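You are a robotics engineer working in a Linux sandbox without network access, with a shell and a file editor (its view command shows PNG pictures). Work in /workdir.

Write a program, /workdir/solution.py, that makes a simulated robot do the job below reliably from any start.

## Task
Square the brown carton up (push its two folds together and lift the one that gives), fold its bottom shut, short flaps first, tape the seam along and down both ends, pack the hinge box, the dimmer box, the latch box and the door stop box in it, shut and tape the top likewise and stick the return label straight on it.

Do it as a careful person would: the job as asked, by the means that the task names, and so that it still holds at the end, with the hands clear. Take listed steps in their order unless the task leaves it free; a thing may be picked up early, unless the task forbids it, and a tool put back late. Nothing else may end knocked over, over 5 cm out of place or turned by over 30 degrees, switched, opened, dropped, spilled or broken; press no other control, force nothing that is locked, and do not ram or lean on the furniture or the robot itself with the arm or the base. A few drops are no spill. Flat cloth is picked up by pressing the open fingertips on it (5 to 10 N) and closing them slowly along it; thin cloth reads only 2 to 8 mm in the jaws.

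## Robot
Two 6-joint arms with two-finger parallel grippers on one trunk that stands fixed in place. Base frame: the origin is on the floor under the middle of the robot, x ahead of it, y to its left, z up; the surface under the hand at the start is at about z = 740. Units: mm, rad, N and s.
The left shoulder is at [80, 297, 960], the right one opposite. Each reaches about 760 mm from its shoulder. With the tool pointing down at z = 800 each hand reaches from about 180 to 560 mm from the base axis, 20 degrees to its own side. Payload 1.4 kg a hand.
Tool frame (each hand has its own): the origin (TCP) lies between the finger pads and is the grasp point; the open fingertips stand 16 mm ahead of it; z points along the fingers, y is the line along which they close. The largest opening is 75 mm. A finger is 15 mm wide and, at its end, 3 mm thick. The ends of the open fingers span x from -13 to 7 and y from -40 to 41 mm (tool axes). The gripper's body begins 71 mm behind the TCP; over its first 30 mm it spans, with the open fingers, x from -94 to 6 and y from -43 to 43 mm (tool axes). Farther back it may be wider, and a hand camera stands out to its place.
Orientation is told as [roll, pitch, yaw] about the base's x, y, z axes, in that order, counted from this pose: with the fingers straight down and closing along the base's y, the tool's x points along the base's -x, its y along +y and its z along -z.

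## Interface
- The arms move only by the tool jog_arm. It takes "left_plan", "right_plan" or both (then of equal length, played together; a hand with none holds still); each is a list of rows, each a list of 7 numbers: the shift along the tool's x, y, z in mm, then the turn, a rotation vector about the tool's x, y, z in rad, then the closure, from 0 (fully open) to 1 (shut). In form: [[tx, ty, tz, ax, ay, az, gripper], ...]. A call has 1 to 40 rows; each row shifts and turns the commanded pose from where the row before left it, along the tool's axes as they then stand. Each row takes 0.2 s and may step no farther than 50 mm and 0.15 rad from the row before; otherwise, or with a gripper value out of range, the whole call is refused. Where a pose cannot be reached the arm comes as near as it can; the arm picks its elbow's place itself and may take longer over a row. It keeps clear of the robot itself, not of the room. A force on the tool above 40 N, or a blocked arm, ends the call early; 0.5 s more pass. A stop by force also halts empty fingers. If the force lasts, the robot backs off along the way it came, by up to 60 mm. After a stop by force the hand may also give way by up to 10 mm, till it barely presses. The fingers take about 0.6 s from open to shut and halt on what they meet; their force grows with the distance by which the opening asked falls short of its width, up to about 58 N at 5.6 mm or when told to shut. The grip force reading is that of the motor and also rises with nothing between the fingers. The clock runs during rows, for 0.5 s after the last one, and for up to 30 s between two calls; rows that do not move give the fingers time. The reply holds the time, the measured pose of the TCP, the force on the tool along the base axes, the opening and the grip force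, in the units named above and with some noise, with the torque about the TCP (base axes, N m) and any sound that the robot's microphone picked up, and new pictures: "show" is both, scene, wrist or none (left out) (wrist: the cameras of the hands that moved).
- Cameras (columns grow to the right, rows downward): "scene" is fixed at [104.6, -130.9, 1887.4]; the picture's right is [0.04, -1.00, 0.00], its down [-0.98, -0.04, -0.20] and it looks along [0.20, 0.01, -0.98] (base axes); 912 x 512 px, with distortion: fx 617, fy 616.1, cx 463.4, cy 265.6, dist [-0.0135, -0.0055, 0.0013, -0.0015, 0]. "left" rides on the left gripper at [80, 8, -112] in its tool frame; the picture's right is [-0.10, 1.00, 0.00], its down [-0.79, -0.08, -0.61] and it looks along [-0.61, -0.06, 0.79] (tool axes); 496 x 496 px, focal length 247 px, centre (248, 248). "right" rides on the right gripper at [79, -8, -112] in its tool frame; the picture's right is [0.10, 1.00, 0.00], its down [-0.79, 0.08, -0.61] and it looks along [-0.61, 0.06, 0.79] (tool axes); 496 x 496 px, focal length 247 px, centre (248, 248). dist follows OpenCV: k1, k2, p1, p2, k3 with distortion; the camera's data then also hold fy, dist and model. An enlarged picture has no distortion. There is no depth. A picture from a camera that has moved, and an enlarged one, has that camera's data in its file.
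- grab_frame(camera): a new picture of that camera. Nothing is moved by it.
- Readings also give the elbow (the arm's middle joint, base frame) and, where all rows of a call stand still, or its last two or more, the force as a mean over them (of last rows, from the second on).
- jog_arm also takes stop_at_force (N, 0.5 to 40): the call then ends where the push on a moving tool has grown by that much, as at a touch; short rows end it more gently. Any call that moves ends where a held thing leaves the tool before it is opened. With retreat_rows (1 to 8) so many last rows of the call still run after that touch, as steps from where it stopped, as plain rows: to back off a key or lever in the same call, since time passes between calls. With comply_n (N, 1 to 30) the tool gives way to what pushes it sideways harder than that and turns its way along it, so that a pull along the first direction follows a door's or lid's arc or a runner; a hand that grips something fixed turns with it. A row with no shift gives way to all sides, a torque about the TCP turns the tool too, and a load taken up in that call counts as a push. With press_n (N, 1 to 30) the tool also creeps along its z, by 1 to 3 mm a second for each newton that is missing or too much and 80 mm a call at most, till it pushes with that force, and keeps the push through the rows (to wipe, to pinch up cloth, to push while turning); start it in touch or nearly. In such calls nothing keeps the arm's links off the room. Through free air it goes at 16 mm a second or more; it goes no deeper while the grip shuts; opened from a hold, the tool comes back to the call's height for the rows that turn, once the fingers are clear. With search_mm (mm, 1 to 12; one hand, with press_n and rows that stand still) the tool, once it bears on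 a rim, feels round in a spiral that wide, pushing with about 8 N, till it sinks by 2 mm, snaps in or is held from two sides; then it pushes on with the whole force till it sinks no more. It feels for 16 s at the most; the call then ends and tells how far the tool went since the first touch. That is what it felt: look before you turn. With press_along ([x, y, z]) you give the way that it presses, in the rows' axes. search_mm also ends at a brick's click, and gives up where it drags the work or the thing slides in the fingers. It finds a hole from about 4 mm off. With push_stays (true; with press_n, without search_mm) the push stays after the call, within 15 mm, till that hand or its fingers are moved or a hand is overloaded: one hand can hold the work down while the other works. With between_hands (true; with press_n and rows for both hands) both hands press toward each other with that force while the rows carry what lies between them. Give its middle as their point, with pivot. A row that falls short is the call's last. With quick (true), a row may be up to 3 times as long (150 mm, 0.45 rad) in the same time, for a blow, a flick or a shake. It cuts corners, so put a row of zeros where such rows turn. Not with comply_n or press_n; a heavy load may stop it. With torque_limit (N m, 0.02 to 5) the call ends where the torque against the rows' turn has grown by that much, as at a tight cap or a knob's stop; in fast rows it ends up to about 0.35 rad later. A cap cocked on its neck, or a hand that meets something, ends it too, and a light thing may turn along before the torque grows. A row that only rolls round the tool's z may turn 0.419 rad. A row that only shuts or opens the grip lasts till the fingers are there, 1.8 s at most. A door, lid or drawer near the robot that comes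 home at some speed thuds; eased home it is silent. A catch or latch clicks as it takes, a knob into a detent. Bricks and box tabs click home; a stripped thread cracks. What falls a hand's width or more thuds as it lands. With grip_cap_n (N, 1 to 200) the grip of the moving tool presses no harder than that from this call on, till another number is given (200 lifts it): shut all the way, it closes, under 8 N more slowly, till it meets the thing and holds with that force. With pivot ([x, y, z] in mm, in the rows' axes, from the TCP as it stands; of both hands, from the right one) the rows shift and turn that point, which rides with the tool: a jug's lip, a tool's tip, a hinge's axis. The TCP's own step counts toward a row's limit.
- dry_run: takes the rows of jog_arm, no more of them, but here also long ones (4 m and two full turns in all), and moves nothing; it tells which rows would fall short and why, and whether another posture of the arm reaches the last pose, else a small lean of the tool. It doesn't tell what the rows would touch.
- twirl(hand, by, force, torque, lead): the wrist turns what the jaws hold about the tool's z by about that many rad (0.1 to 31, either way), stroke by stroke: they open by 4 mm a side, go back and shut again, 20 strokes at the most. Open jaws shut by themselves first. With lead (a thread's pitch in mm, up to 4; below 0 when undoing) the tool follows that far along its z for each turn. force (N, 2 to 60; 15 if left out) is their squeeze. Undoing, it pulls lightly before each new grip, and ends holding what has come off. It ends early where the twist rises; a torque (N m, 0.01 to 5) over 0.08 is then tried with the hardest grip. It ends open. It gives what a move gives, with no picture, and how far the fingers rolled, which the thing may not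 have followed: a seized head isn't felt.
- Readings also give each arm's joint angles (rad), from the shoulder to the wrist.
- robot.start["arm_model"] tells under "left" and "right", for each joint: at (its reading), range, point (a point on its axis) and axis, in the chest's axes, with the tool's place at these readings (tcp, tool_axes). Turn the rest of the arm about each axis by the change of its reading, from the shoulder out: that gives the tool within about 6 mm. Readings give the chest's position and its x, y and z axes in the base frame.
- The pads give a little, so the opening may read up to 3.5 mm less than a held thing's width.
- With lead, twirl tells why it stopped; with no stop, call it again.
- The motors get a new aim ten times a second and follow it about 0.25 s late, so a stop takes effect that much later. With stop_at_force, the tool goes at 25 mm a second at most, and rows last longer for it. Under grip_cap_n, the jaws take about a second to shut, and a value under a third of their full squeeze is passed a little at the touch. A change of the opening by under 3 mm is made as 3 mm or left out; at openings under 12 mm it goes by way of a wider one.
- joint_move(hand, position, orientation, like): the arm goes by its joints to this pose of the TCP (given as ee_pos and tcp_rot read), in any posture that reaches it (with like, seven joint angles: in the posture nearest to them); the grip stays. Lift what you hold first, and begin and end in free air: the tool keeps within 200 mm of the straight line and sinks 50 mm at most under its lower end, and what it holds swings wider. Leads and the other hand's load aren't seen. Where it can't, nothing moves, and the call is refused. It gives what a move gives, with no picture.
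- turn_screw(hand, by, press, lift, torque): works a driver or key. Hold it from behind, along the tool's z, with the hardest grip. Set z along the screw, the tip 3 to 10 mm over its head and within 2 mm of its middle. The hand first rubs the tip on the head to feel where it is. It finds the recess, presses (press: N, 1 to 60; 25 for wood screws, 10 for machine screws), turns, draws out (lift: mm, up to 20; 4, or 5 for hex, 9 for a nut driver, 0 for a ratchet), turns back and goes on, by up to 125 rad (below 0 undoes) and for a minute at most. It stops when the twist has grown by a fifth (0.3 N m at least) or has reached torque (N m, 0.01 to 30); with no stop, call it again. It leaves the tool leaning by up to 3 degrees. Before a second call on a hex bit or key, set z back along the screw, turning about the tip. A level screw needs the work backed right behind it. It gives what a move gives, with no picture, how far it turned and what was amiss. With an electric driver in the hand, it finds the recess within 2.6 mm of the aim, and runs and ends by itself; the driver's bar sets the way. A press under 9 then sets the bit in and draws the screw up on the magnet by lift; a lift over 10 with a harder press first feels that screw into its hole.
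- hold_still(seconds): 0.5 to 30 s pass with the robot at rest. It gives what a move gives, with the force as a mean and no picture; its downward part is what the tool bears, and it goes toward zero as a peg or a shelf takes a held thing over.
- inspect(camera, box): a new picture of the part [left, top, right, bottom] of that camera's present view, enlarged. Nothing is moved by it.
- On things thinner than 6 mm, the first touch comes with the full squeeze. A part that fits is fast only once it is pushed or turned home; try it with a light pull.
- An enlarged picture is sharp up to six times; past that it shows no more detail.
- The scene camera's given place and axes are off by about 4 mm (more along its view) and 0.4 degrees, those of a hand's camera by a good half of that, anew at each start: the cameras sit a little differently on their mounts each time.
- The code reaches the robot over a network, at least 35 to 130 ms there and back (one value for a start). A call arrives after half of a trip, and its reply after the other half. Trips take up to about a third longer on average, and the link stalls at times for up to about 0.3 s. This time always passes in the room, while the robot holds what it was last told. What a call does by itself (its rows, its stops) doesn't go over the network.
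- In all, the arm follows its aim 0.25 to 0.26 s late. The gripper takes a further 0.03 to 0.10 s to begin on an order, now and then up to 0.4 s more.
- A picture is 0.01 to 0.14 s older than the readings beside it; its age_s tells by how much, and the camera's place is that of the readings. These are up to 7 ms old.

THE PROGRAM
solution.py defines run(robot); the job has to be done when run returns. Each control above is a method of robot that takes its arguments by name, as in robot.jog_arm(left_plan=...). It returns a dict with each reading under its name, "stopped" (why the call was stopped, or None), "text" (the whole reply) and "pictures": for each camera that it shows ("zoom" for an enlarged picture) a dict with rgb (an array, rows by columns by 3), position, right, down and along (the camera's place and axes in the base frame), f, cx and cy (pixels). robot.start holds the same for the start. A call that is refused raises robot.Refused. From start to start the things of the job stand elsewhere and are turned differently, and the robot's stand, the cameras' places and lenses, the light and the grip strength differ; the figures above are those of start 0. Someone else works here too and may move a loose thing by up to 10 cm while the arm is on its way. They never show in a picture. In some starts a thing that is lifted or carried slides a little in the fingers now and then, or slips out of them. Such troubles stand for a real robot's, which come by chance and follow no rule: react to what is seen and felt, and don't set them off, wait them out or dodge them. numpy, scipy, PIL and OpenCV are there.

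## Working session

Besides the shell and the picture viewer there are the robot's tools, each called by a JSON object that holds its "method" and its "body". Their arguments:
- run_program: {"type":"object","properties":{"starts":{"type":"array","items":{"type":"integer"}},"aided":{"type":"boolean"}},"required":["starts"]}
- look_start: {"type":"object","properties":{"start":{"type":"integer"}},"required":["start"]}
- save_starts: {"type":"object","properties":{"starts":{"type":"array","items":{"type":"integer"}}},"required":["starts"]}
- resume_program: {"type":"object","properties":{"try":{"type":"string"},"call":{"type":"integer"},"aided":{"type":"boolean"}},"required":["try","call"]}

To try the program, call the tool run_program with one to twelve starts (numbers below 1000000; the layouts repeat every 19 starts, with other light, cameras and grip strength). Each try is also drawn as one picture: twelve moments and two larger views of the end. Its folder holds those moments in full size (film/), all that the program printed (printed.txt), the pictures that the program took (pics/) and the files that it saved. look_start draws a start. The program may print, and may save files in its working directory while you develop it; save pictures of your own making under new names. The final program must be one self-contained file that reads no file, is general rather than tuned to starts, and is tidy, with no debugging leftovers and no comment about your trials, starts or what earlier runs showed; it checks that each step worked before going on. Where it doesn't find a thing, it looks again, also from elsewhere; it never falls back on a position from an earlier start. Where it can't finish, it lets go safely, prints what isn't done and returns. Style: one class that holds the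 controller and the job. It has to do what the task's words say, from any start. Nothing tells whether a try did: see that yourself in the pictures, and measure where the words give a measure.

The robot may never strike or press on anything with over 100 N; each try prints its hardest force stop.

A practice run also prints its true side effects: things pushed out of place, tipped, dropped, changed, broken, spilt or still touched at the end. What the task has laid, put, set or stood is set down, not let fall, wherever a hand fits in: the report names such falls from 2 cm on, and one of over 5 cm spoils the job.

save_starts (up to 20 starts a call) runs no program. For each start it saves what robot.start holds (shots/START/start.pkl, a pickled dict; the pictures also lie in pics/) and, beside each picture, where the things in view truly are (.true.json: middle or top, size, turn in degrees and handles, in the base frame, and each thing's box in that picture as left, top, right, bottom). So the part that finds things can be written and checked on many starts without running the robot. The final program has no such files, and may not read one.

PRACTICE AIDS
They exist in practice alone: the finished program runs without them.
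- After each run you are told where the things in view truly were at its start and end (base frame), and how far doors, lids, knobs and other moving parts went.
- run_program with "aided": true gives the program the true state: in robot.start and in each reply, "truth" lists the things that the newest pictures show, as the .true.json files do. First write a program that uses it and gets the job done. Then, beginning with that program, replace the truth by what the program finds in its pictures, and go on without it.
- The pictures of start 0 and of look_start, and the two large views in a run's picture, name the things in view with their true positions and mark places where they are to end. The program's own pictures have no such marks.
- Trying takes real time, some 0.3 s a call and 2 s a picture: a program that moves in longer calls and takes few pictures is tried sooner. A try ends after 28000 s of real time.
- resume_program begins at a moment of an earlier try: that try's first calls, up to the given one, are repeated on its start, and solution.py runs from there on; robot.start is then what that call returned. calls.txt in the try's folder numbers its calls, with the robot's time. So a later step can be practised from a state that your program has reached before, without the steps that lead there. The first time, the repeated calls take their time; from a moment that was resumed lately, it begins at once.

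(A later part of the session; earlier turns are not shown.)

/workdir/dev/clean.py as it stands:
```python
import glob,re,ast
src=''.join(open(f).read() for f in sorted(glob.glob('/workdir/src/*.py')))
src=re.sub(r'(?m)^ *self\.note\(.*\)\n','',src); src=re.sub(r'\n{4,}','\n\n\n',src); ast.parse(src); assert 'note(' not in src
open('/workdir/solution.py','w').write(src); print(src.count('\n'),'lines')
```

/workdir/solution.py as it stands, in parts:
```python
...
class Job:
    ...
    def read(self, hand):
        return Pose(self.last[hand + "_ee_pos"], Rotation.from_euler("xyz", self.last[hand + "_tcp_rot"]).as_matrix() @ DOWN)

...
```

{"method": "run_program", "body": {"starts": [60,94,56,63,61,65,66,71], "aided": true}}

```text
start 60: the program ran to its end; ended at 1063 s after 831 calls; force stops 0; side effects: none; picture: runs/106_start60/film.png
truly, at the start (base frame, mm): brown carton middle [454.0, 94.0, 742.0], turned -91.0 degrees; hinge box middle [422.0, 362.0, 754.0], turned 162.0 degrees; brown carton inside top [410.0, 95.0, 828.0], turned -91.0 degrees; dimmer box middle [612.0, 295.0, 759.0], turned -5.0 degrees; latch box middle [541.0, 393.0, 756.0], turned 92.0 degrees; door stop box middle [653.0, 150.0, 757.0], turned -8.0 degrees; return label middle [547.0, -432.0, 815.0], turned -91.0 degrees; brown carton back bottom flap middle [358.0, -74.0, 752.0], turned to 0.0 degrees (shut 90.0, open 0.0); brown carton left bottom flap middle [365.0, 131.0, 749.0], turned to 0.0 degrees (shut 90.0, open 0.0); brown carton back wall middle [452.0, -75.0, 752.0], turned to 178.0 degrees (shut 90.0, open 0.0); brown carton front bottom flap middle [360.0, 96.0, 742.0], turned to 0.0 degrees (shut 90.0, open 0.0); brown carton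 left wall middle [455.0, 130.0, 749.0], turned to 2.0 degrees (shut 90.0, open 0.0); brown carton left top flap middle [545.0, 128.0, 749.0], turned to 0.0 degrees (shut 90.0, open 0.0); brown carton back top flap middle [545.0, -77.0, 752.0], turned to 0.0 degrees (shut 90.0, open 0.0); brown carton front top flap middle [548.0, 93.0, 742.0], turned to 0.0 degrees (shut 90.0, open 0.0); red tape gun middle [467.0, -297.0, 769.0], turned 1.0 degrees
truly, at the end (base frame, mm): brown carton middle [449.0, 52.0, 792.0], turned 5.0 degrees; return label middle [461.0, -79.0, 845.0], turned -85.0 degrees; brown carton back top flap middle [464.0, -78.0, 843.0], turned to 90.2 degrees (shut 90.0, open 0.0); brown carton left top flap middle [380.0, -41.0, 839.0], turned to 89.9 degrees (shut 90.0, open 0.0); brown carton back wall middle [468.0, -121.0, 792.0], turned to 90.9 degrees (shut 90.0, open 0.0); red tape gun middle [476.0, -299.0, 769.0], turned 2.0 degrees; brown carton front top flap middle [453.0, 9.0, 843.0], turned to 90.1 degrees (shut 90.0, open 0.0); brown carton left wall middle [337.0, -46.0, 792.0], turned to 89.1 degrees (shut 90.0, open 0.0); brown carton right top flap middle [537.0, -28.0, 839.0], turned to 89.9 degrees (shut 90.0, open 0.0); brown carton left bottom flap middle [380.0, -41.0, 745.0], turned to 89.7 degrees (shut 90.0, open 0.0); label feeder middle [572.0, -432.0, 777.0], turned -91.0 degrees; brown carton right wall middle [580.0, -23.0, 792.0], turned to 89.1 degrees (shut 90.0, open 0.0)
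truly, parts that move: brown carton back bottom flap turns from 90 (shut) to 0 (open) degrees: 0 at the start, -18.1 to 90.3 on the way, 90 at the end; brown carton left bottom flap turns from 90 (shut) to 0 (open) degrees: 0 at the start, 0 to 140.3 on the way, 89.7 at the end; brown carton back wall turns from 90 (shut) to 0 (open) degrees: 178 at the start, 45 to 178 on the way, 90.9 at the end; brown carton front bottom flap turns from 90 (shut) to 0 (open) degrees: 0 at the start, -24.1 to 90.3 on the way, 90 at the end; brown carton left wall turns from 90 (shut) to 0 (open) degrees: 2 at the start, 2 to 135 on the way, 89.1 at the end; brown carton left top flap turns from 90 (shut) to 0 (open) degrees: 0 at the start, -0.7 to 127.9 on the way, 89.9 at the end; brown carton back top flap turns from 90 (shut) to 0 (open) degrees: 0 at the start, -17.4 to 90.3 on the way, 90.2 at the end; brown carton front top flap turns from 90 (shut) to 0 (open) degrees: 0 at the start, -11.7 to 90.3 on the way, 90.1 at the end
  door stop box moved 15.7 #27
  door stop box moved 16.4 #31
  gun moved 10.4 #766
DONE label #831

start 94: the program ran to its end; ended at 1411 s after 1036 calls; force stops 0; side effects: none; picture: runs/106_start94/film.png
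truly, at the start (base frame, mm): hinge box middle [347.0, 65.0, 754.0], turned -134.0 degrees; brown carton inside top [243.0, -140.0, 828.0], turned -133.0 degrees; dimmer box middle [461.0, -278.0, 759.0], turned -146.0 degrees; latch box middle [417.0, 6.0, 756.0], turned -101.0 degrees; door stop box middle [578.0, -145.0, 757.0], turned 43.0 degrees; return label middle [-12.0, -621.0, 815.0], turned -133.0 degrees; brown carton left top flap middle [365.0, -207.0, 749.0], turned to 0.0 degrees (shut 90.0, open 0.0); brown carton front top flap middle [344.0, -235.0, 742.0], turned to 0.0 degrees (shut 90.0, open 0.0); leaflet middle [475.0, -476.0, 873.0], turned -133.0 degrees; brown carton back top flap middle [228.0, -359.0, 752.0], turned to 0.0 degrees (shut 90.0, open 0.0); brown carton left wall middle [300.0, -145.0, 749.0], turned to 2.0 degrees (shut 90.0, open 0.0); brown carton back wall middle [159.0, -295.0, 752.0], turned to 178.0 degrees (shut 90.0, open 0.0); brown carton left bottom flap middle [235.0, -84.0, 749.0], turned to 0.0 degrees (shut 90.0, open 0.0); brown carton front bottom flap middle [208.0, -107.0, 742.0], turned to 0.0 degrees (shut 90.0, open 0.0); brown carton back bottom flap middle [91.0, -230.0, 752.0], turned to 0.0 degrees (shut 90.0, open 0.0); red tape gun middle [21.0, -468.0, 769.0], turned -41.0 degrees
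truly, at the end (base frame, mm): brown carton middle [435.0, 78.0, 792.0], turned 7.0 degrees; return label middle [455.0, -51.0, 845.0], turned -82.0 degrees; brown carton back top flap middle [453.0, -52.0, 843.0], turned to 90.2 degrees (shut 90.0, open 0.0); brown carton left top flap middle [369.0, -18.0, 839.0], turned to 90.0 degrees (shut 90.0, open 0.0); brown carton back wall middle [459.0, -94.0, 792.0], turned to 90.4 degrees (shut 90.0, open 0.0); brown carton front top flap middle [441.0, 35.0, 843.0], turned to 90.2 degrees (shut 90.0, open 0.0); brown carton left wall middle [326.0, -24.0, 792.0], turned to 89.6 degrees (shut 90.0, open 0.0); leaflet middle [476.0, -477.0, 873.0], turned -134.0 degrees; brown carton right top flap middle [525.0, 2.0, 839.0], turned to 90.0 degrees (shut 90.0, open 0.0); brown carton right wall middle [568.0, 7.0, 792.0], turned to 89.6 degrees (shut 90.0, open 0.0)
truly, parts that move: brown carton left top flap turns from 90 (shut) to 0 (open) degrees: 0 at the start, -0.4 to 127.6 on the way, 90 at the end; brown carton front top flap turns from 90 (shut) to 0 (open) degrees: 0 at the start, -17.2 to 90.3 on the way, 90.2 at the end; brown carton back top flap turns from 90 (shut) to 0 (open) degrees: 0 at the start, -16.2 to 90.3 on the way, 90.2 at the end; brown carton left wall turns from 90 (shut) to 0 (open) degrees: 2 at the start, 2 to 135 on the way, 89.6 at the end; brown carton back wall turns from 90 (shut) to 0 (open) degrees: 178 at the start, 45 to 178 on the way, 90.4 at the end; brown carton left bottom flap turns from 90 (shut) to 0 (open) degrees: 0 at the start, -0.5 to 139.6 on the way, 89.7 at the end; brown carton front bottom flap turns from 90 (shut) to 0 (open) degrees: 0 at the start, -24.6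 to 90.3 on the way, 90 at the end; brown carton back bottom flap turns from 90 (shut) to 0 (open) degrees: 0 at the start, -17.5 to 90.3 on the way, 90 at the end
  search #115 latch box True sc87 (-33,-11,-2)
  !! room right -0.1 call 116
  !! room right -0.1 call 128
  search #141 door stop box True sc80 (-33,-5,-3)
  search #247 gun False sc18 
  search #247 gun False sc15 
  search #279 gun False sc31 
  gun moved 23.1 #279
  gun moved 50.9 #303
 carton #346 (435,-34,-8) sq73 sc11 err(7,-20,-4,0) (0,0,-2,0) (0,0,0,0)
# left a short flap [14] -0 (0.0s)
  !! room left -0.1 call 359
  !! room left -1.6 call 360
  !! room left -1.6 call 361
  !! room left -0.4 call 362
 carton #560 (488,35,16) sq90 sc5 err(0,-22,-2,0) (0,0,1,0) (90,90,90,90)
 carton #564 (488,35,16) sq90 sc80 err(0,-22,-2,0) (0,0,1,1) (90,90,90,90)
  search #625 hinge box True sc86 (-29,-6,-3)
  search #672 latch box True sc79 (-34,-11,-2)
  held #682 latch box [-1.6  0.4 -1.9  0.2 -9.1  0.4] 61.1
  search #702 door stop box True sc91 (-31,-5,-3)
  search #741 hinge box False sc28 
  hinge box moved 10.6 #744
!! grasp 4 4
  search #971 gun False sc24 
  gun moved 15.1 #971
DONE label #1036

start 56: the program ran to its end; ended at 1421 s after 1040 calls; force stops 0; side effects: none; picture: runs/106_start56/film.png
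truly, at the start (base frame, mm): brown carton middle [276.0, -171.0, 742.0], turned -133.0 degrees; hinge box middle [347.0, 65.0, 754.0], turned -134.0 degrees; brown carton inside top [243.0, -140.0, 828.0], turned -133.0 degrees; dimmer box middle [461.0, -278.0, 759.0], turned -146.0 degrees; latch box middle [417.0, 6.0, 756.0], turned -101.0 degrees; door stop box middle [578.0, -145.0, 757.0], turned 43.0 degrees; return label middle [-12.0, -621.0, 815.0], turned -133.0 degrees; brown carton back top flap middle [228.0, -359.0, 752.0], turned to 0.0 degrees (shut 90.0, open 0.0); brown carton front top flap middle [344.0, -235.0, 742.0], turned to 0.0 degrees (shut 90.0, open 0.0); brown carton left top flap middle [365.0, -207.0, 749.0], turned to 0.0 degrees (shut 90.0, open 0.0); brown carton back wall middle [159.0, -295.0, 752.0], turned to 178.0 degrees (shut 90.0, open 0.0); brown carton left wall middle [300.0, -145.0, 749.0], turned to 2.0 degrees (shut 90.0, open 0.0); leaflet middle [475.0, -476.0, 873.0], turned -133.0 degrees; brown carton back bottom flap middle [91.0, -230.0, 752.0], turned to 0.0 degrees (shut 90.0, open 0.0); brown carton front bottom flap middle [208.0, -107.0, 742.0], turned to 0.0 degrees (shut 90.0, open 0.0); brown carton left bottom flap middle [235.0, -84.0, 749.0], turned to 0.0 degrees (shut 90.0, open 0.0)
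truly, at the end (base frame, mm): brown carton middle [435.0, 78.0, 792.0], turned 8.0 degrees; dimmer box middle [384.0, 22.0, 766.0], turned 5.0 degrees; return label middle [459.0, -50.0, 845.0], turned -82.0 degrees; brown carton back top flap middle [454.0, -51.0, 843.0], turned to 90.2 degrees (shut 90.0, open 0.0); brown carton left top flap middle [369.0, -18.0, 839.0], turned to 90.0 degrees (shut 90.0, open 0.0); brown carton back wall middle [460.0, -94.0, 792.0], turned to 90.8 degrees (shut 90.0, open 0.0); brown carton left wall middle [326.0, -24.0, 792.0], turned to 89.2 degrees (shut 90.0, open 0.0); leaflet middle [475.0, -476.0, 873.0], turned -133.0 degrees; brown carton front top flap middle [440.0, 35.0, 843.0], turned to 90.2 degrees (shut 90.0, open 0.0); brown carton right top flap middle [525.0, 2.0, 839.0], turned to 90.0 degrees (shut 90.0, open 0.0); brown carton right wall middle [568.0, 8.0, 792.0], turned to 89.2 degrees (shut 90.0, open 0.0)
truly, parts that move: brown carton back top flap turns from 90 (shut) to 0 (open) degrees: 0 at the start, -16.3 to 90.3 on the way, 90.2 at the end; brown carton front top flap turns from 90 (shut) to 0 (open) degrees: 0 at the start, -18.2 to 90.3 on the way, 90.2 at the end; brown carton left top flap turns from 90 (shut) to 0 (open) degrees: 0 at the start, -0.8 to 127.9 on the way, 90 at the end; brown carton back wall turns from 90 (shut) to 0 (open) degrees: 178 at the start, 45 to 178 on the way, 90.8 at the end; brown carton left wall turns from 90 (shut) to 0 (open) degrees: 2 at the start, 2 to 135 on the way, 89.2 at the end; brown carton back bottom flap turns from 90 (shut) to 0 (open) degrees: 0 at the start, -16.8 to 90.3 on the way, 90 at the end; brown carton front bottom flap turns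 from 90 (shut) to 0 (open) degrees: 0 at the start, -23.2 to 90.3 on the way, 90 at the end; brown carton left bottom flap turns from 90 (shut) to 0 (open) degrees: 0 at the start, -0.1 to 139.4 on the way, 89.7 at the end
  search #91 hinge box True sc85 (-30,-6,-2)
  search #116 latch box True sc91 (-32,-10,-3)
  !! room right -0.7 call 128
  !! room right -2.8 call 133
  !! room right -3.0 call 134
  !! room right -3.4 call 135
  !! room right -2.2 call 136
  !! room right -1.1 call 137
  !! room right -1.4 call 138
  !! room right -1.4 call 139
  search #142 door stop box True sc92 (-32,-4,-2)
  search #248 gun False sc2 
  search #248 gun False sc2 
  search #282 gun False sc29 
  search #282 gun False sc16 
  gun moved 15.5 #285
!! grasp 3 2
# left a short flap [14] -0 (0.0s)
  !! room left -0.1 call 342
  !! room left -1.5 call 343
  !! room left -1.6 call 344
  !! room left -0.4 call 345
  search #609 hinge box True sc82 (-29,-6,-3)
  search #657 door stop box True sc92 (-32,-4,-2)
  search #689 latch box True sc86 (-34,-12,-3)
  search #725 hinge box False sc32 
!! grasp 4 4
  search #956 gun False sc18 
  search #956 gun False sc19 
  search #959 gun True sc41 (-22,-8,-89)
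  gun moved 104.5 #959
  search #963 gun False sc23 
  search #963 gun False sc23 
  gun moved 94.7 #966
  [967] the gun was moved
While sliding the tape gun home, the gun was moved.
  search #1011 label False sc-22 
DONE label #1040

start 63: the program ran to its end; ended at 1113 s after 877 calls; force stops 0; side effects: none; picture: runs/106_start63/film.png
truly, at the start (base frame, mm): brown carton middle [405.0, 155.0, 742.0], turned -93.0 degrees; hinge box middle [349.0, 374.0, 754.0], turned -88.0 degrees; brown carton inside top [361.0, 157.0, 828.0], turned -93.0 degrees; dimmer box middle [531.0, 391.0, 759.0], turned 120.0 degrees; latch box middle [664.0, 255.0, 756.0], turned -96.0 degrees; door stop box middle [622.0, 99.0, 757.0], turned -71.0 degrees; return label middle [459.0, -424.0, 815.0], turned -70.0 degrees; label feeder middle [484.0, -415.0, 777.0], turned -70.0 degrees; brown carton left bottom flap middle [317.0, 194.0, 749.0], turned to 0.0 degrees (shut 90.0, open 0.0); brown carton left wall middle [407.0, 190.0, 749.0], turned to 2.0 degrees (shut 90.0, open 0.0); brown carton front bottom flap middle [311.0, 159.0, 742.0], turned to 0.0 degrees (shut 90.0, open 0.0); brown carton left top flap middle [497.0, 186.0, 749.0], turned to 0.0 degrees (shut 90.0, open 0.0); red tape gun middle [459.0, -214.0, 769.0], turned -7.0 degrees; brown carton front top flap middle [499.0, 151.0, 742.0], turned to 0.0 degrees (shut 90.0, open 0.0); brown carton right bottom flap middle [306.0, -46.0, 745.0], turned to -0.0 degrees (shut 90.0, open 0.0); brown carton right wall middle [396.0, -50.0, 745.0], turned to 2.0 degrees (shut 90.0, open 0.0)
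truly, at the end (base frame, mm): brown carton middle [445.0, 73.0, 792.0], turned 8.0 degrees; return label middle [464.0, -57.0, 845.0], turned -81.0 degrees; label feeder middle [484.0, -415.0, 777.0], turned -70.0 degrees; red tape gun middle [468.0, -212.0, 769.0], turned -6.0 degrees; brown carton back wall middle [470.0, -99.0, 792.0], turned to 90.8 degrees (shut 90.0, open 0.0); brown carton back top flap middle [464.0, -56.0, 843.0], turned to 90.2 degrees (shut 90.0, open 0.0); brown carton front top flap middle [450.0, 30.0, 843.0], turned to 90.2 degrees (shut 90.0, open 0.0); brown carton left top flap middle [379.0, -23.0, 839.0], turned to 90.0 degrees (shut 90.0, open 0.0); brown carton left wall middle [336.0, -30.0, 792.0], turned to 89.2 degrees (shut 90.0, open 0.0); brown carton back bottom flap middle [464.0, -56.0, 742.0], turned to 90.0 degrees (shut 90.0, open 0.0); brown carton right top flap middle [535.0, -3.0, 839.0], turned to 90.0 degrees (shut 90.0, open 0.0); brown carton right wall middle [578.0, 3.0, 792.0], turned to 89.2 degrees (shut 90.0, open 0.0)
truly, parts that move: brown carton left bottom flap turns from 90 (shut) to 0 (open) degrees: 0 at the start, -0.4 to 138.7 on the way, 89.7 at the end; brown carton left wall turns from 90 (shut) to 0 (open) degrees: 2 at the start, 2 to 135 on the way, 89.2 at the end; brown carton front bottom flap turns from 90 (shut) to 0 (open) degrees: 0 at the start, -24.1 to 90.3 on the way, 90 at the end; brown carton left top flap turns from 90 (shut) to 0 (open) degrees: 0 at the start, -1.2 to 127.5 on the way, 90 at the end; brown carton front top flap turns from 90 (shut) to 0 (open) degrees: 0 at the start, -17 to 90.3 on the way, 90.2 at the end; brown carton right bottom flap turns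 from 90 (shut) to 0 (open) degrees: -0 at the start, -0.6 to 132.1 on the way, 89.7 at the end; brown carton right wall turns from 90 (shut) to 0 (open) degrees: 2 at the start, 2 to 135 on the way, 89.2 at the end; brown carton back bottom flap turns from 90 (shut) to 0 (open) degrees: 0 at the start, -17.9 to 90.3 on the way, 90 at the end
  search #604 hinge box False sc35 
  gun moved 10.2 #811
DONE label #877

start 61: the program ran to its end; ended at 1297 s after 983 calls; force stops 0; side effects: none; picture: runs/106_start61/film.png
truly, at the start (base frame, mm): hinge box middle [323.0, 444.0, 754.0], turned -68.0 degrees; brown carton inside top [437.0, 202.0, 828.0], turned -85.0 degrees; dimmer box middle [431.0, 485.0, 759.0], turned -105.0 degrees; latch box middle [632.0, 495.0, 756.0], turned 91.0 degrees; door stop box middle [661.0, 351.0, 757.0], turned -172.0 degrees; return label middle [631.0, -307.0, 815.0], turned -85.0 degrees; brown carton back bottom flap middle [404.0, 28.0, 752.0], turned to 0.0 degrees (shut 90.0, open 0.0); brown carton left bottom flap middle [388.0, 232.0, 749.0], turned to 0.0 degrees (shut 90.0, open 0.0); brown carton right bottom flap middle [411.0, -7.0, 745.0], turned to -0.0 degrees (shut 90.0, open 0.0); brown carton front bottom flap middle [388.0, 197.0, 742.0], turned to 0.0 degrees (shut 90.0, open 0.0); brown carton left wall middle [478.0, 241.0, 749.0], turned to 2.0 degrees (shut 90.0, open 0.0); brown carton back wall middle [497.0, 37.0, 752.0], turned to 178.0 degrees (shut 90.0, open 0.0); brown carton right wall middle [501.0, 1.0, 745.0], turned to 2.0 degrees (shut 90.0, open 0.0); brown carton left top flap middle [567.0, 249.0, 749.0], turned to 0.0 degrees (shut 90.0, open 0.0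); brown carton front top flap middle [574.0, 215.0, 742.0], turned to 0.0 degrees (shut 90.0, open 0.0); brown carton back top flap middle [591.0, 46.0, 752.0], turned to 0.0 degrees (shut 90.0, open 0.0)
truly, at the end (base frame, mm): brown carton middle [444.0, 82.0, 792.0], turned 7.0 degrees; return label middle [460.0, -48.0, 845.0], turned -82.0 degrees; brown carton front top flap middle [449.0, 39.0, 843.0], turned to 90.2 degrees (shut 90.0, open 0.0); brown carton left top flap middle [377.0, -13.0, 839.0], turned to 90.0 degrees (shut 90.0, open 0.0); brown carton left wall middle [334.0, -19.0, 792.0], turned to 89.2 degrees (shut 90.0, open 0.0); brown carton back top flap middle [461.0, -47.0, 843.0], turned to 90.2 degrees (shut 90.0, open 0.0); brown carton right top flap middle [533.0, 5.0, 839.0], turned to 90.0 degrees (shut 90.0, open 0.0); brown carton back wall middle [467.0, -90.0, 792.0], turned to 90.8 degrees (shut 90.0, open 0.0); brown carton left bottom flap middle [377.0, -13.0, 745.0], turned to 89.7 degrees (shut 90.0, open 0.0); red tape gun middle [543.0, -181.0, 769.0], turned 8.0 degrees; brown carton right wall middle [576.0, 10.0, 792.0], turned to 89.2 degrees (shut 90.0, open 0.0)
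truly, parts that move: brown carton back bottom flap turns from 90 (shut) to 0 (open) degrees: 0 at the start, -18 to 90.3 on the way, 90 at the end; brown carton left bottom flap turns from 90 (shut) to 0 (open) degrees: 0 at the start, -0.2 to 138.2 on the way, 89.7 at the end; brown carton right bottom flap turns from 90 (shut) to 0 (open) degrees: -0 at the start, -0.5 to 137.4 on the way, 89.7 at the end; brown carton front bottom flap turns from 90 (shut) to 0 (open) degrees: 0 at the start, -24.4 to 90.3 on the way, 90 at the end; brown carton left wall turns from 90 (shut) to 0 (open) degrees: 2 at the start, 2 to 135 on the way, 89.2 at the end; brown carton back wall turns from 90 (shut) to 0 (open) degrees: 178 at the start, 45 to 178 on the way, 90.8 at the end; brown carton right wall turns from 90 (shut) to 0 (open) degrees: 2 at the start, 2 to 135 on the way, 89.2 at the end; brown carton left top flap turns from 90 (shut) to 0 (open) degrees: 0 at the start, -1 to 129.6 on the way, 90 at the end
  held #112 gun [-5.  -0.6 -0.3 -0.6 -9.4  0.1] 72.8
  [237] STOP stopped in row 3 (right hand): the held thing left the tool; the commanded pose is now the
  [239] the gun slipped out
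While fetching the tape gun, the gun slipped out.
  search #244 gun False sc-33 
  search #244 gun False sc-31 
  gun moved 55.7 #247
  held #265 gun [-1.3 -0.3  3.5  1.5  1.6 -0.3] 36.4
  search #566 dimmer box False sc20 
  search #585 dimmer box False sc33 
  [632] STOP stopped in row 8 (left hand): the held thing left the tool; the commanded pose is now the 
  [633] the latch box slipped out
While packing, the latch box slipped out.
  search #705 hinge box False sc32 
  hinge box moved 12.2 #708
  search #708 dimmer box False sc12 
  search #711 dimmer box False sc32 
  dimmer box moved 18.7 #714
  gun moved 8.6 #919
DONE label #983

start 65: the program ran to its end; ended at 1043 s after 795 calls; force stops 0; side effects: none; picture: runs/106_start65/film.png
truly, at the start (base frame, mm): brown carton middle [353.0, 120.0, 742.0], turned -89.0 degrees; hinge box middle [352.0, 436.0, 754.0], turned -103.0 degrees; brown carton inside top [308.0, 119.0, 828.0], turned -89.0 degrees; dimmer box middle [543.0, 418.0, 759.0], turned -9.0 degrees; latch box middle [405.0, 316.0, 756.0], turned 115.0 degrees; door stop box middle [550.0, 297.0, 757.0], turned -1.0 degrees; return label middle [464.0, -403.0, 815.0], turned -89.0 degrees; brown carton back bottom flap middle [262.0, -52.0, 752.0], turned to 0.0 degrees (shut 90.0, open 0.0); brown carton back wall middle [356.0, -50.0, 752.0], turned to 178.0 degrees (shut 90.0, open 0.0); brown carton front bottom flap middle [259.0, 118.0, 742.0], turned to 0.0 degrees (shut 90.0, open 0.0); brown carton left bottom flap middle [262.0, 153.0, 749.0], turned to 0.0 degrees (shut 90.0, open 0.0); brown carton left wall middle [352.0, 155.0, 749.0], turned to 2.0 degrees (shut 90.0, open 0.0); brown carton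 back top flap middle [450.0, -48.0, 752.0], turned to 0.0 degrees (shut 90.0, open 0.0); brown carton front top flap middle [447.0, 122.0, 742.0], turned to 0.0 degrees (shut 90.0, open 0.0); brown carton left top flap middle [442.0, 157.0, 749.0], turned to 0.0 degrees (shut 90.0, open 0.0); red tape gun middle [379.0, -271.0, 769.0], turned 3.0 degrees
truly, at the end (base frame, mm): brown carton middle [440.0, 57.0, 792.0], turned 6.0 degrees; return label middle [452.0, -69.0, 845.0], turned -84.0 degrees; red tape gun middle [385.0, -271.0, 769.0], turned 3.0 degrees; brown carton back top flap middle [455.0, -72.0, 843.0], turned to 90.2 degrees (shut 90.0, open 0.0); brown carton left top flap middle [372.0, -36.0, 839.0], turned to 90.0 degrees (shut 90.0, open 0.0); brown carton back wall middle [459.0, -115.0, 792.0], turned to 90.8 degrees (shut 90.0, open 0.0); brown carton front top flap middle [445.0, 14.0, 843.0], turned to 90.2 degrees (shut 90.0, open 0.0); brown carton left wall middle [329.0, -41.0, 792.0], turned to 89.2 degrees (shut 90.0, open 0.0); label feeder middle [490.0, -403.0, 777.0], turned -89.0 degrees; brown carton right top flap middle [528.0, -22.0, 839.0], turned to 90.0 degrees (shut 90.0, open 0.0); brown carton right wall middle [571.0, -17.0, 792.0], turned to 89.2 degrees (shut 90.0, open 0.0)
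truly, parts that move: brown carton back bottom flap turns from 90 (shut) to 0 (open) degrees: 0 at the start, -15.7 to 90.3 on the way, 90 at the end; brown carton back wall turns from 90 (shut) to 0 (open) degrees: 178 at the start, 45 to 178 on the way, 90.8 at the end; brown carton front bottom flap turns from 90 (shut) to 0 (open) degrees: 0 at the start, -22.3 to 90.3 on the way, 90 at the end; brown carton left bottom flap turns from 90 (shut) to 0 (open) degrees: 0 at the start, 0 to 137.4 on the way, 89.7 at the end; brown carton left wall turns from 90 (shut) to 0 (open) degrees: 2 at the start, 2 to 135 on the way, 89.2 at the end; brown carton back top flap turns from 90 (shut) to 0 (open) degrees: 0 at the start, -16.3 to 90.3 on the way, 90.2 at the end; brown carton front top flap turns from 90 (shut) to 0 (open) degrees: 0 at the start, -18.2 to 90.3 on the way, 90.2 at the end; brown carton left top flap turns from 90 (shut) to 0 (open) degrees: 0 at the start, -1 to 127.9 on the way, 90 at the end
!! grasp 4 1
  search #401 hinge box False sc29 
  search #435 hinge box False sc30 
!! grasp 4 1
  search #768 label False sc-28 
DONE label #795

start 66: the program ran to its end; ended at 1078 s after 830 calls; force stops 0; side effects: none; picture: runs/106_start66/film.png
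truly, at the start (base frame, mm): brown carton middle [420.0, 145.0, 742.0], turned -73.0 degrees; hinge box middle [354.0, 449.0, 754.0], turned -154.0 degrees; brown carton inside top [378.0, 132.0, 828.0], turned -73.0 degrees; dimmer box middle [634.0, 457.0, 759.0], turned -34.0 degrees; latch box middle [480.0, 370.0, 756.0], turned -67.0 degrees; door stop box middle [673.0, 332.0, 757.0], turned -54.0 degrees; return label middle [523.0, -398.0, 815.0], turned -73.0 degrees; brown carton back bottom flap middle [380.0, -45.0, 752.0], turned to 0.0 degrees (shut 90.0, open 0.0); brown carton front bottom flap middle [330.0, 118.0, 742.0], turned to 0.0 degrees (shut 90.0, open 0.0); brown carton left bottom flap middle [324.0, 153.0, 749.0], turned to 0.0 degrees (shut 90.0, open 0.0); brown carton back wall middle [469.0, -18.0, 752.0], turned to 178.0 degrees (shut 90.0, open 0.0); brown carton left wall middle [410.0, 179.0, 749.0], turned to 2.0 degrees (shut 90.0, open 0.0); brown carton back top flap middle [559.0, 9.0, 752.0], turned to 0.0 degrees (shut 90.0, open 0.0); brown carton front top flap middle [510.0, 172.0, 742.0], turned to 0.0 degrees (shut 90.0, open 0.0); red tape gun middle [508.0, -219.0, 769.0], turned 3.0 degrees; brown carton left top flap middle [496.0, 205.0, 749.0], turned to 0.0 degrees (shut 90.0, open 0.0)
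truly, at the end (base frame, mm): brown carton middle [459.0, 62.0, 792.0], turned 6.0 degrees; return label middle [472.0, -68.0, 845.0], turned -84.0 degrees; brown carton back top flap middle [475.0, -67.0, 843.0], turned to 90.2 degrees (shut 90.0, open 0.0); brown carton left top flap middle [391.0, -31.0, 839.0], turned to 89.9 degrees (shut 90.0, open 0.0); brown carton back wall middle [479.0, -110.0, 792.0], turned to 90.9 degrees (shut 90.0, open 0.0); red tape gun middle [511.0, -218.0, 769.0], turned 2.0 degrees; brown carton left wall middle [348.0, -36.0, 792.0], turned to 89.1 degrees (shut 90.0, open 0.0); brown carton front top flap middle [464.0, 19.0, 843.0], turned to 90.2 degrees (shut 90.0, open 0.0); label feeder middle [547.0, -391.0, 777.0], turned -73.0 degrees; brown carton right top flap middle [547.0, -17.0, 839.0], turned to 89.9 degrees (shut 90.0, open 0.0); brown carton right wall middle [590.0, -12.0, 792.0], turned to 89.1 degrees (shut 90.0, open 0.0)
truly, parts that move: brown carton back bottom flap turns from 90 (shut) to 0 (open) degrees: 0 at the start, -17.4 to 90.3 on the way, 90 at the end; brown carton front bottom flap turns from 90 (shut) to 0 (open) degrees: 0 at the start, -23.5 to 90.3 on the way, 90 at the end; brown carton left bottom flap turns from 90 (shut) to 0 (open) degrees: 0 at the start, -0.5 to 139.5 on the way, 89.7 at the end; brown carton back wall turns from 90 (shut) to 0 (open) degrees: 178 at the start, 45 to 178 on the way, 90.9 at the end; brown carton left wall turns from 90 (shut) to 0 (open) degrees: 2 at the start, 2 to 135 on the way, 89.1 at the end; brown carton back top flap turns from 90 (shut) to 0 (open) degrees: 0 at the start, -16.1 to 90.3 on the way, 90.2 at the end; brown carton front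 top flap turns from 90 (shut) to 0 (open) degrees: 0 at the start, -16.3 to 90.3 on the way, 90.2 at the end; brown carton left top flap turns from 90 (shut) to 0 (open) degrees: 0 at the start, -1.1 to 127.7 on the way, 89.9 at the end
  door stop box moved 12.8 #487
  search #552 latch box False sc27 
  search #801 label False sc-9 
DONE label #830

start 71: the program ran to its end; ended at 1112 s after 873 calls; force stops 0; side effects: none; picture: runs/106_start71/film.png
truly, at the start (base frame, mm): brown carton middle [443.0, 131.0, 742.0], turned -82.0 degrees; hinge box middle [277.0, 312.0, 754.0], turned -115.0 degrees; brown carton inside top [399.0, 124.0, 828.0], turned -82.0 degrees; dimmer box middle [262.0, 446.0, 759.0], turned 176.0 degrees; latch box middle [388.0, 374.0, 756.0], turned 89.0 degrees; door stop box middle [537.0, 406.0, 757.0], turned 36.0 degrees; return label middle [380.0, -447.0, 815.0], turned -71.0 degrees; brown carton back bottom flap middle [375.0, -51.0, 752.0], turned to 0.0 degrees (shut 90.0, open 0.0); brown carton front bottom flap middle [350.0, 117.0, 742.0], turned to 0.0 degrees (shut 90.0, open 0.0); brown carton back wall middle [468.0, -37.0, 752.0], turned to 178.0 degrees (shut 90.0, open 0.0); brown carton left bottom flap middle [349.0, 152.0, 749.0], turned to 0.0 degrees (shut 90.0, open 0.0); brown carton left wall middle [438.0, 166.0, 749.0], turned to 2.0 degrees (shut 90.0, open 0.0); red tape gun middle [402.0, -263.0, 769.0], turned -3.0 degrees; brown carton back top flap middle [561.0, -23.0, 752.0], turned to 0.0 degrees (shut 90.0, open 0.0); brown carton left top flap middle [527.0, 179.0, 749.0], turned to 0.0 degrees (shut 90.0, open 0.0); brown carton front top flap middle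 [536.0, 145.0, 742.0], turned to 0.0 degrees (shut 90.0, open 0.0)
truly, at the end (base frame, mm): brown carton middle [433.0, 83.0, 792.0], turned 10.0 degrees; return label middle [458.0, -46.0, 845.0], turned -80.0 degrees; red tape gun middle [408.0, -263.0, 769.0], turned -3.0 degrees; brown carton back top flap middle [457.0, -45.0, 843.0], turned to 90.2 degrees (shut 90.0, open 0.0); brown carton left top flap middle [371.0, -15.0, 839.0], turned to 90.0 degrees (shut 90.0, open 0.0); brown carton back wall middle [464.0, -88.0, 792.0], turned to 90.7 degrees (shut 90.0, open 0.0); brown carton front top flap middle [440.0, 41.0, 843.0], turned to 90.2 degrees (shut 90.0, open 0.0); brown carton left wall middle [328.0, -22.0, 792.0], turned to 89.3 degrees (shut 90.0, open 0.0); label feeder middle [405.0, -439.0, 777.0], turned -71.0 degrees; brown carton right top flap middle [526.0, 10.0, 839.0], turned to 90.0 degrees (shut 90.0, open 0.0); brown carton right wall middle [569.0, 18.0, 792.0], turned to 89.3 degrees (shut 90.0, open 0.0)
truly, parts that move: brown carton back bottom flap turns from 90 (shut) to 0 (open) degrees: 0 at the start, -18.7 to 90.3 on the way, 90 at the end; brown carton front bottom flap turns from 90 (shut) to 0 (open) degrees: 0 at the start, -23.7 to 90.3 on the way, 90 at the end; brown carton back wall turns from 90 (shut) to 0 (open) degrees: 178 at the start, 45 to 178 on the way, 90.7 at the end; brown carton left bottom flap turns from 90 (shut) to 0 (open) degrees: 0 at the start, 0 to 139.1 on the way, 89.7 at the end; brown carton left wall turns from 90 (shut) to 0 (open) degrees: 2 at the start, 2 to 135 on the way, 89.3 at the end; brown carton back top flap turns from 90 (shut) to 0 (open) degrees: 0 at the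 start, -17 to 90.3 on the way, 90.2 at the end; brown carton left top flap turns from 90 (shut) to 0 (open) degrees: 0 at the start, -0.8 to 127.9 on the way, 90 at the end; brown carton front top flap turns from 90 (shut) to 0 (open) degrees: 0 at the start, -17.7 to 90.3 on the way, 90.2 at the end
 carton #29 (452,110,5) sq2 sc85 err(6,-22,-3,0) (0,0,0,0) (0,0,0,0)
 carton #33 (455,110,5) sq2 sc82 err(9,-23,-3,0) (0,0,0,0) (0,0,0,0)
 carton #59 (451,108,6) sq29 sc84 err(8,-24,-3,0) (0,0,0,0) (0,0,0,0)
 carton #64 (451,109,6) sq29 sc82 err(8,-23,-3,1) (0,0,0,0) (0,0,0,0)
 carton #93 (450,106,7) sq84 sc48 err(6,-23,-3,0) (0,0,0,0) (0,0,0,0)
 carton #121 (449,106,7) sq84 sc86 err(5,-22,-3,0) (0,0,0,0) (0,0,0,0)
 carton #125 (450,106,7) sq84 sc84 err(6,-23,-3,1) (0,0,0,0) (0,0,0,0)
 carton #136 (448,22,5) sq73 sc7 err(4,-22,-3,0) (0,0,-4,0) (0,0,0,1)
 carton #142 (451,31,2) sq72 sc51 err(8,-14,-7,-1) (0,0,-4,0) (0,0,0,0)
  [143] the carton was moved
While shutting and taping, the carton was moved.
 carton #151 (449,23,6) sq72 sc67 err(5,-22,-3,0) (0,0,-4,0) (0,0,0,1)
 carton #156 (450,30,3) sq72 sc53 err(7,-15,-6,-1) (0,0,-4,0) (0,0,0,0)
 carton #335 (456,-17,57) sq89 sc71 err(-14,-17,-3,2) (90,90,90,90) (0,0,0,2)
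  [393] the hinge box was missed
While packing, the hinge box was missed.
  hinge box moved 52.8 #398
  search #769 gun True sc49 (-2,-28,-3)
  search #806 gun True sc69 (-9,-28,-3)
DONE label #873
```

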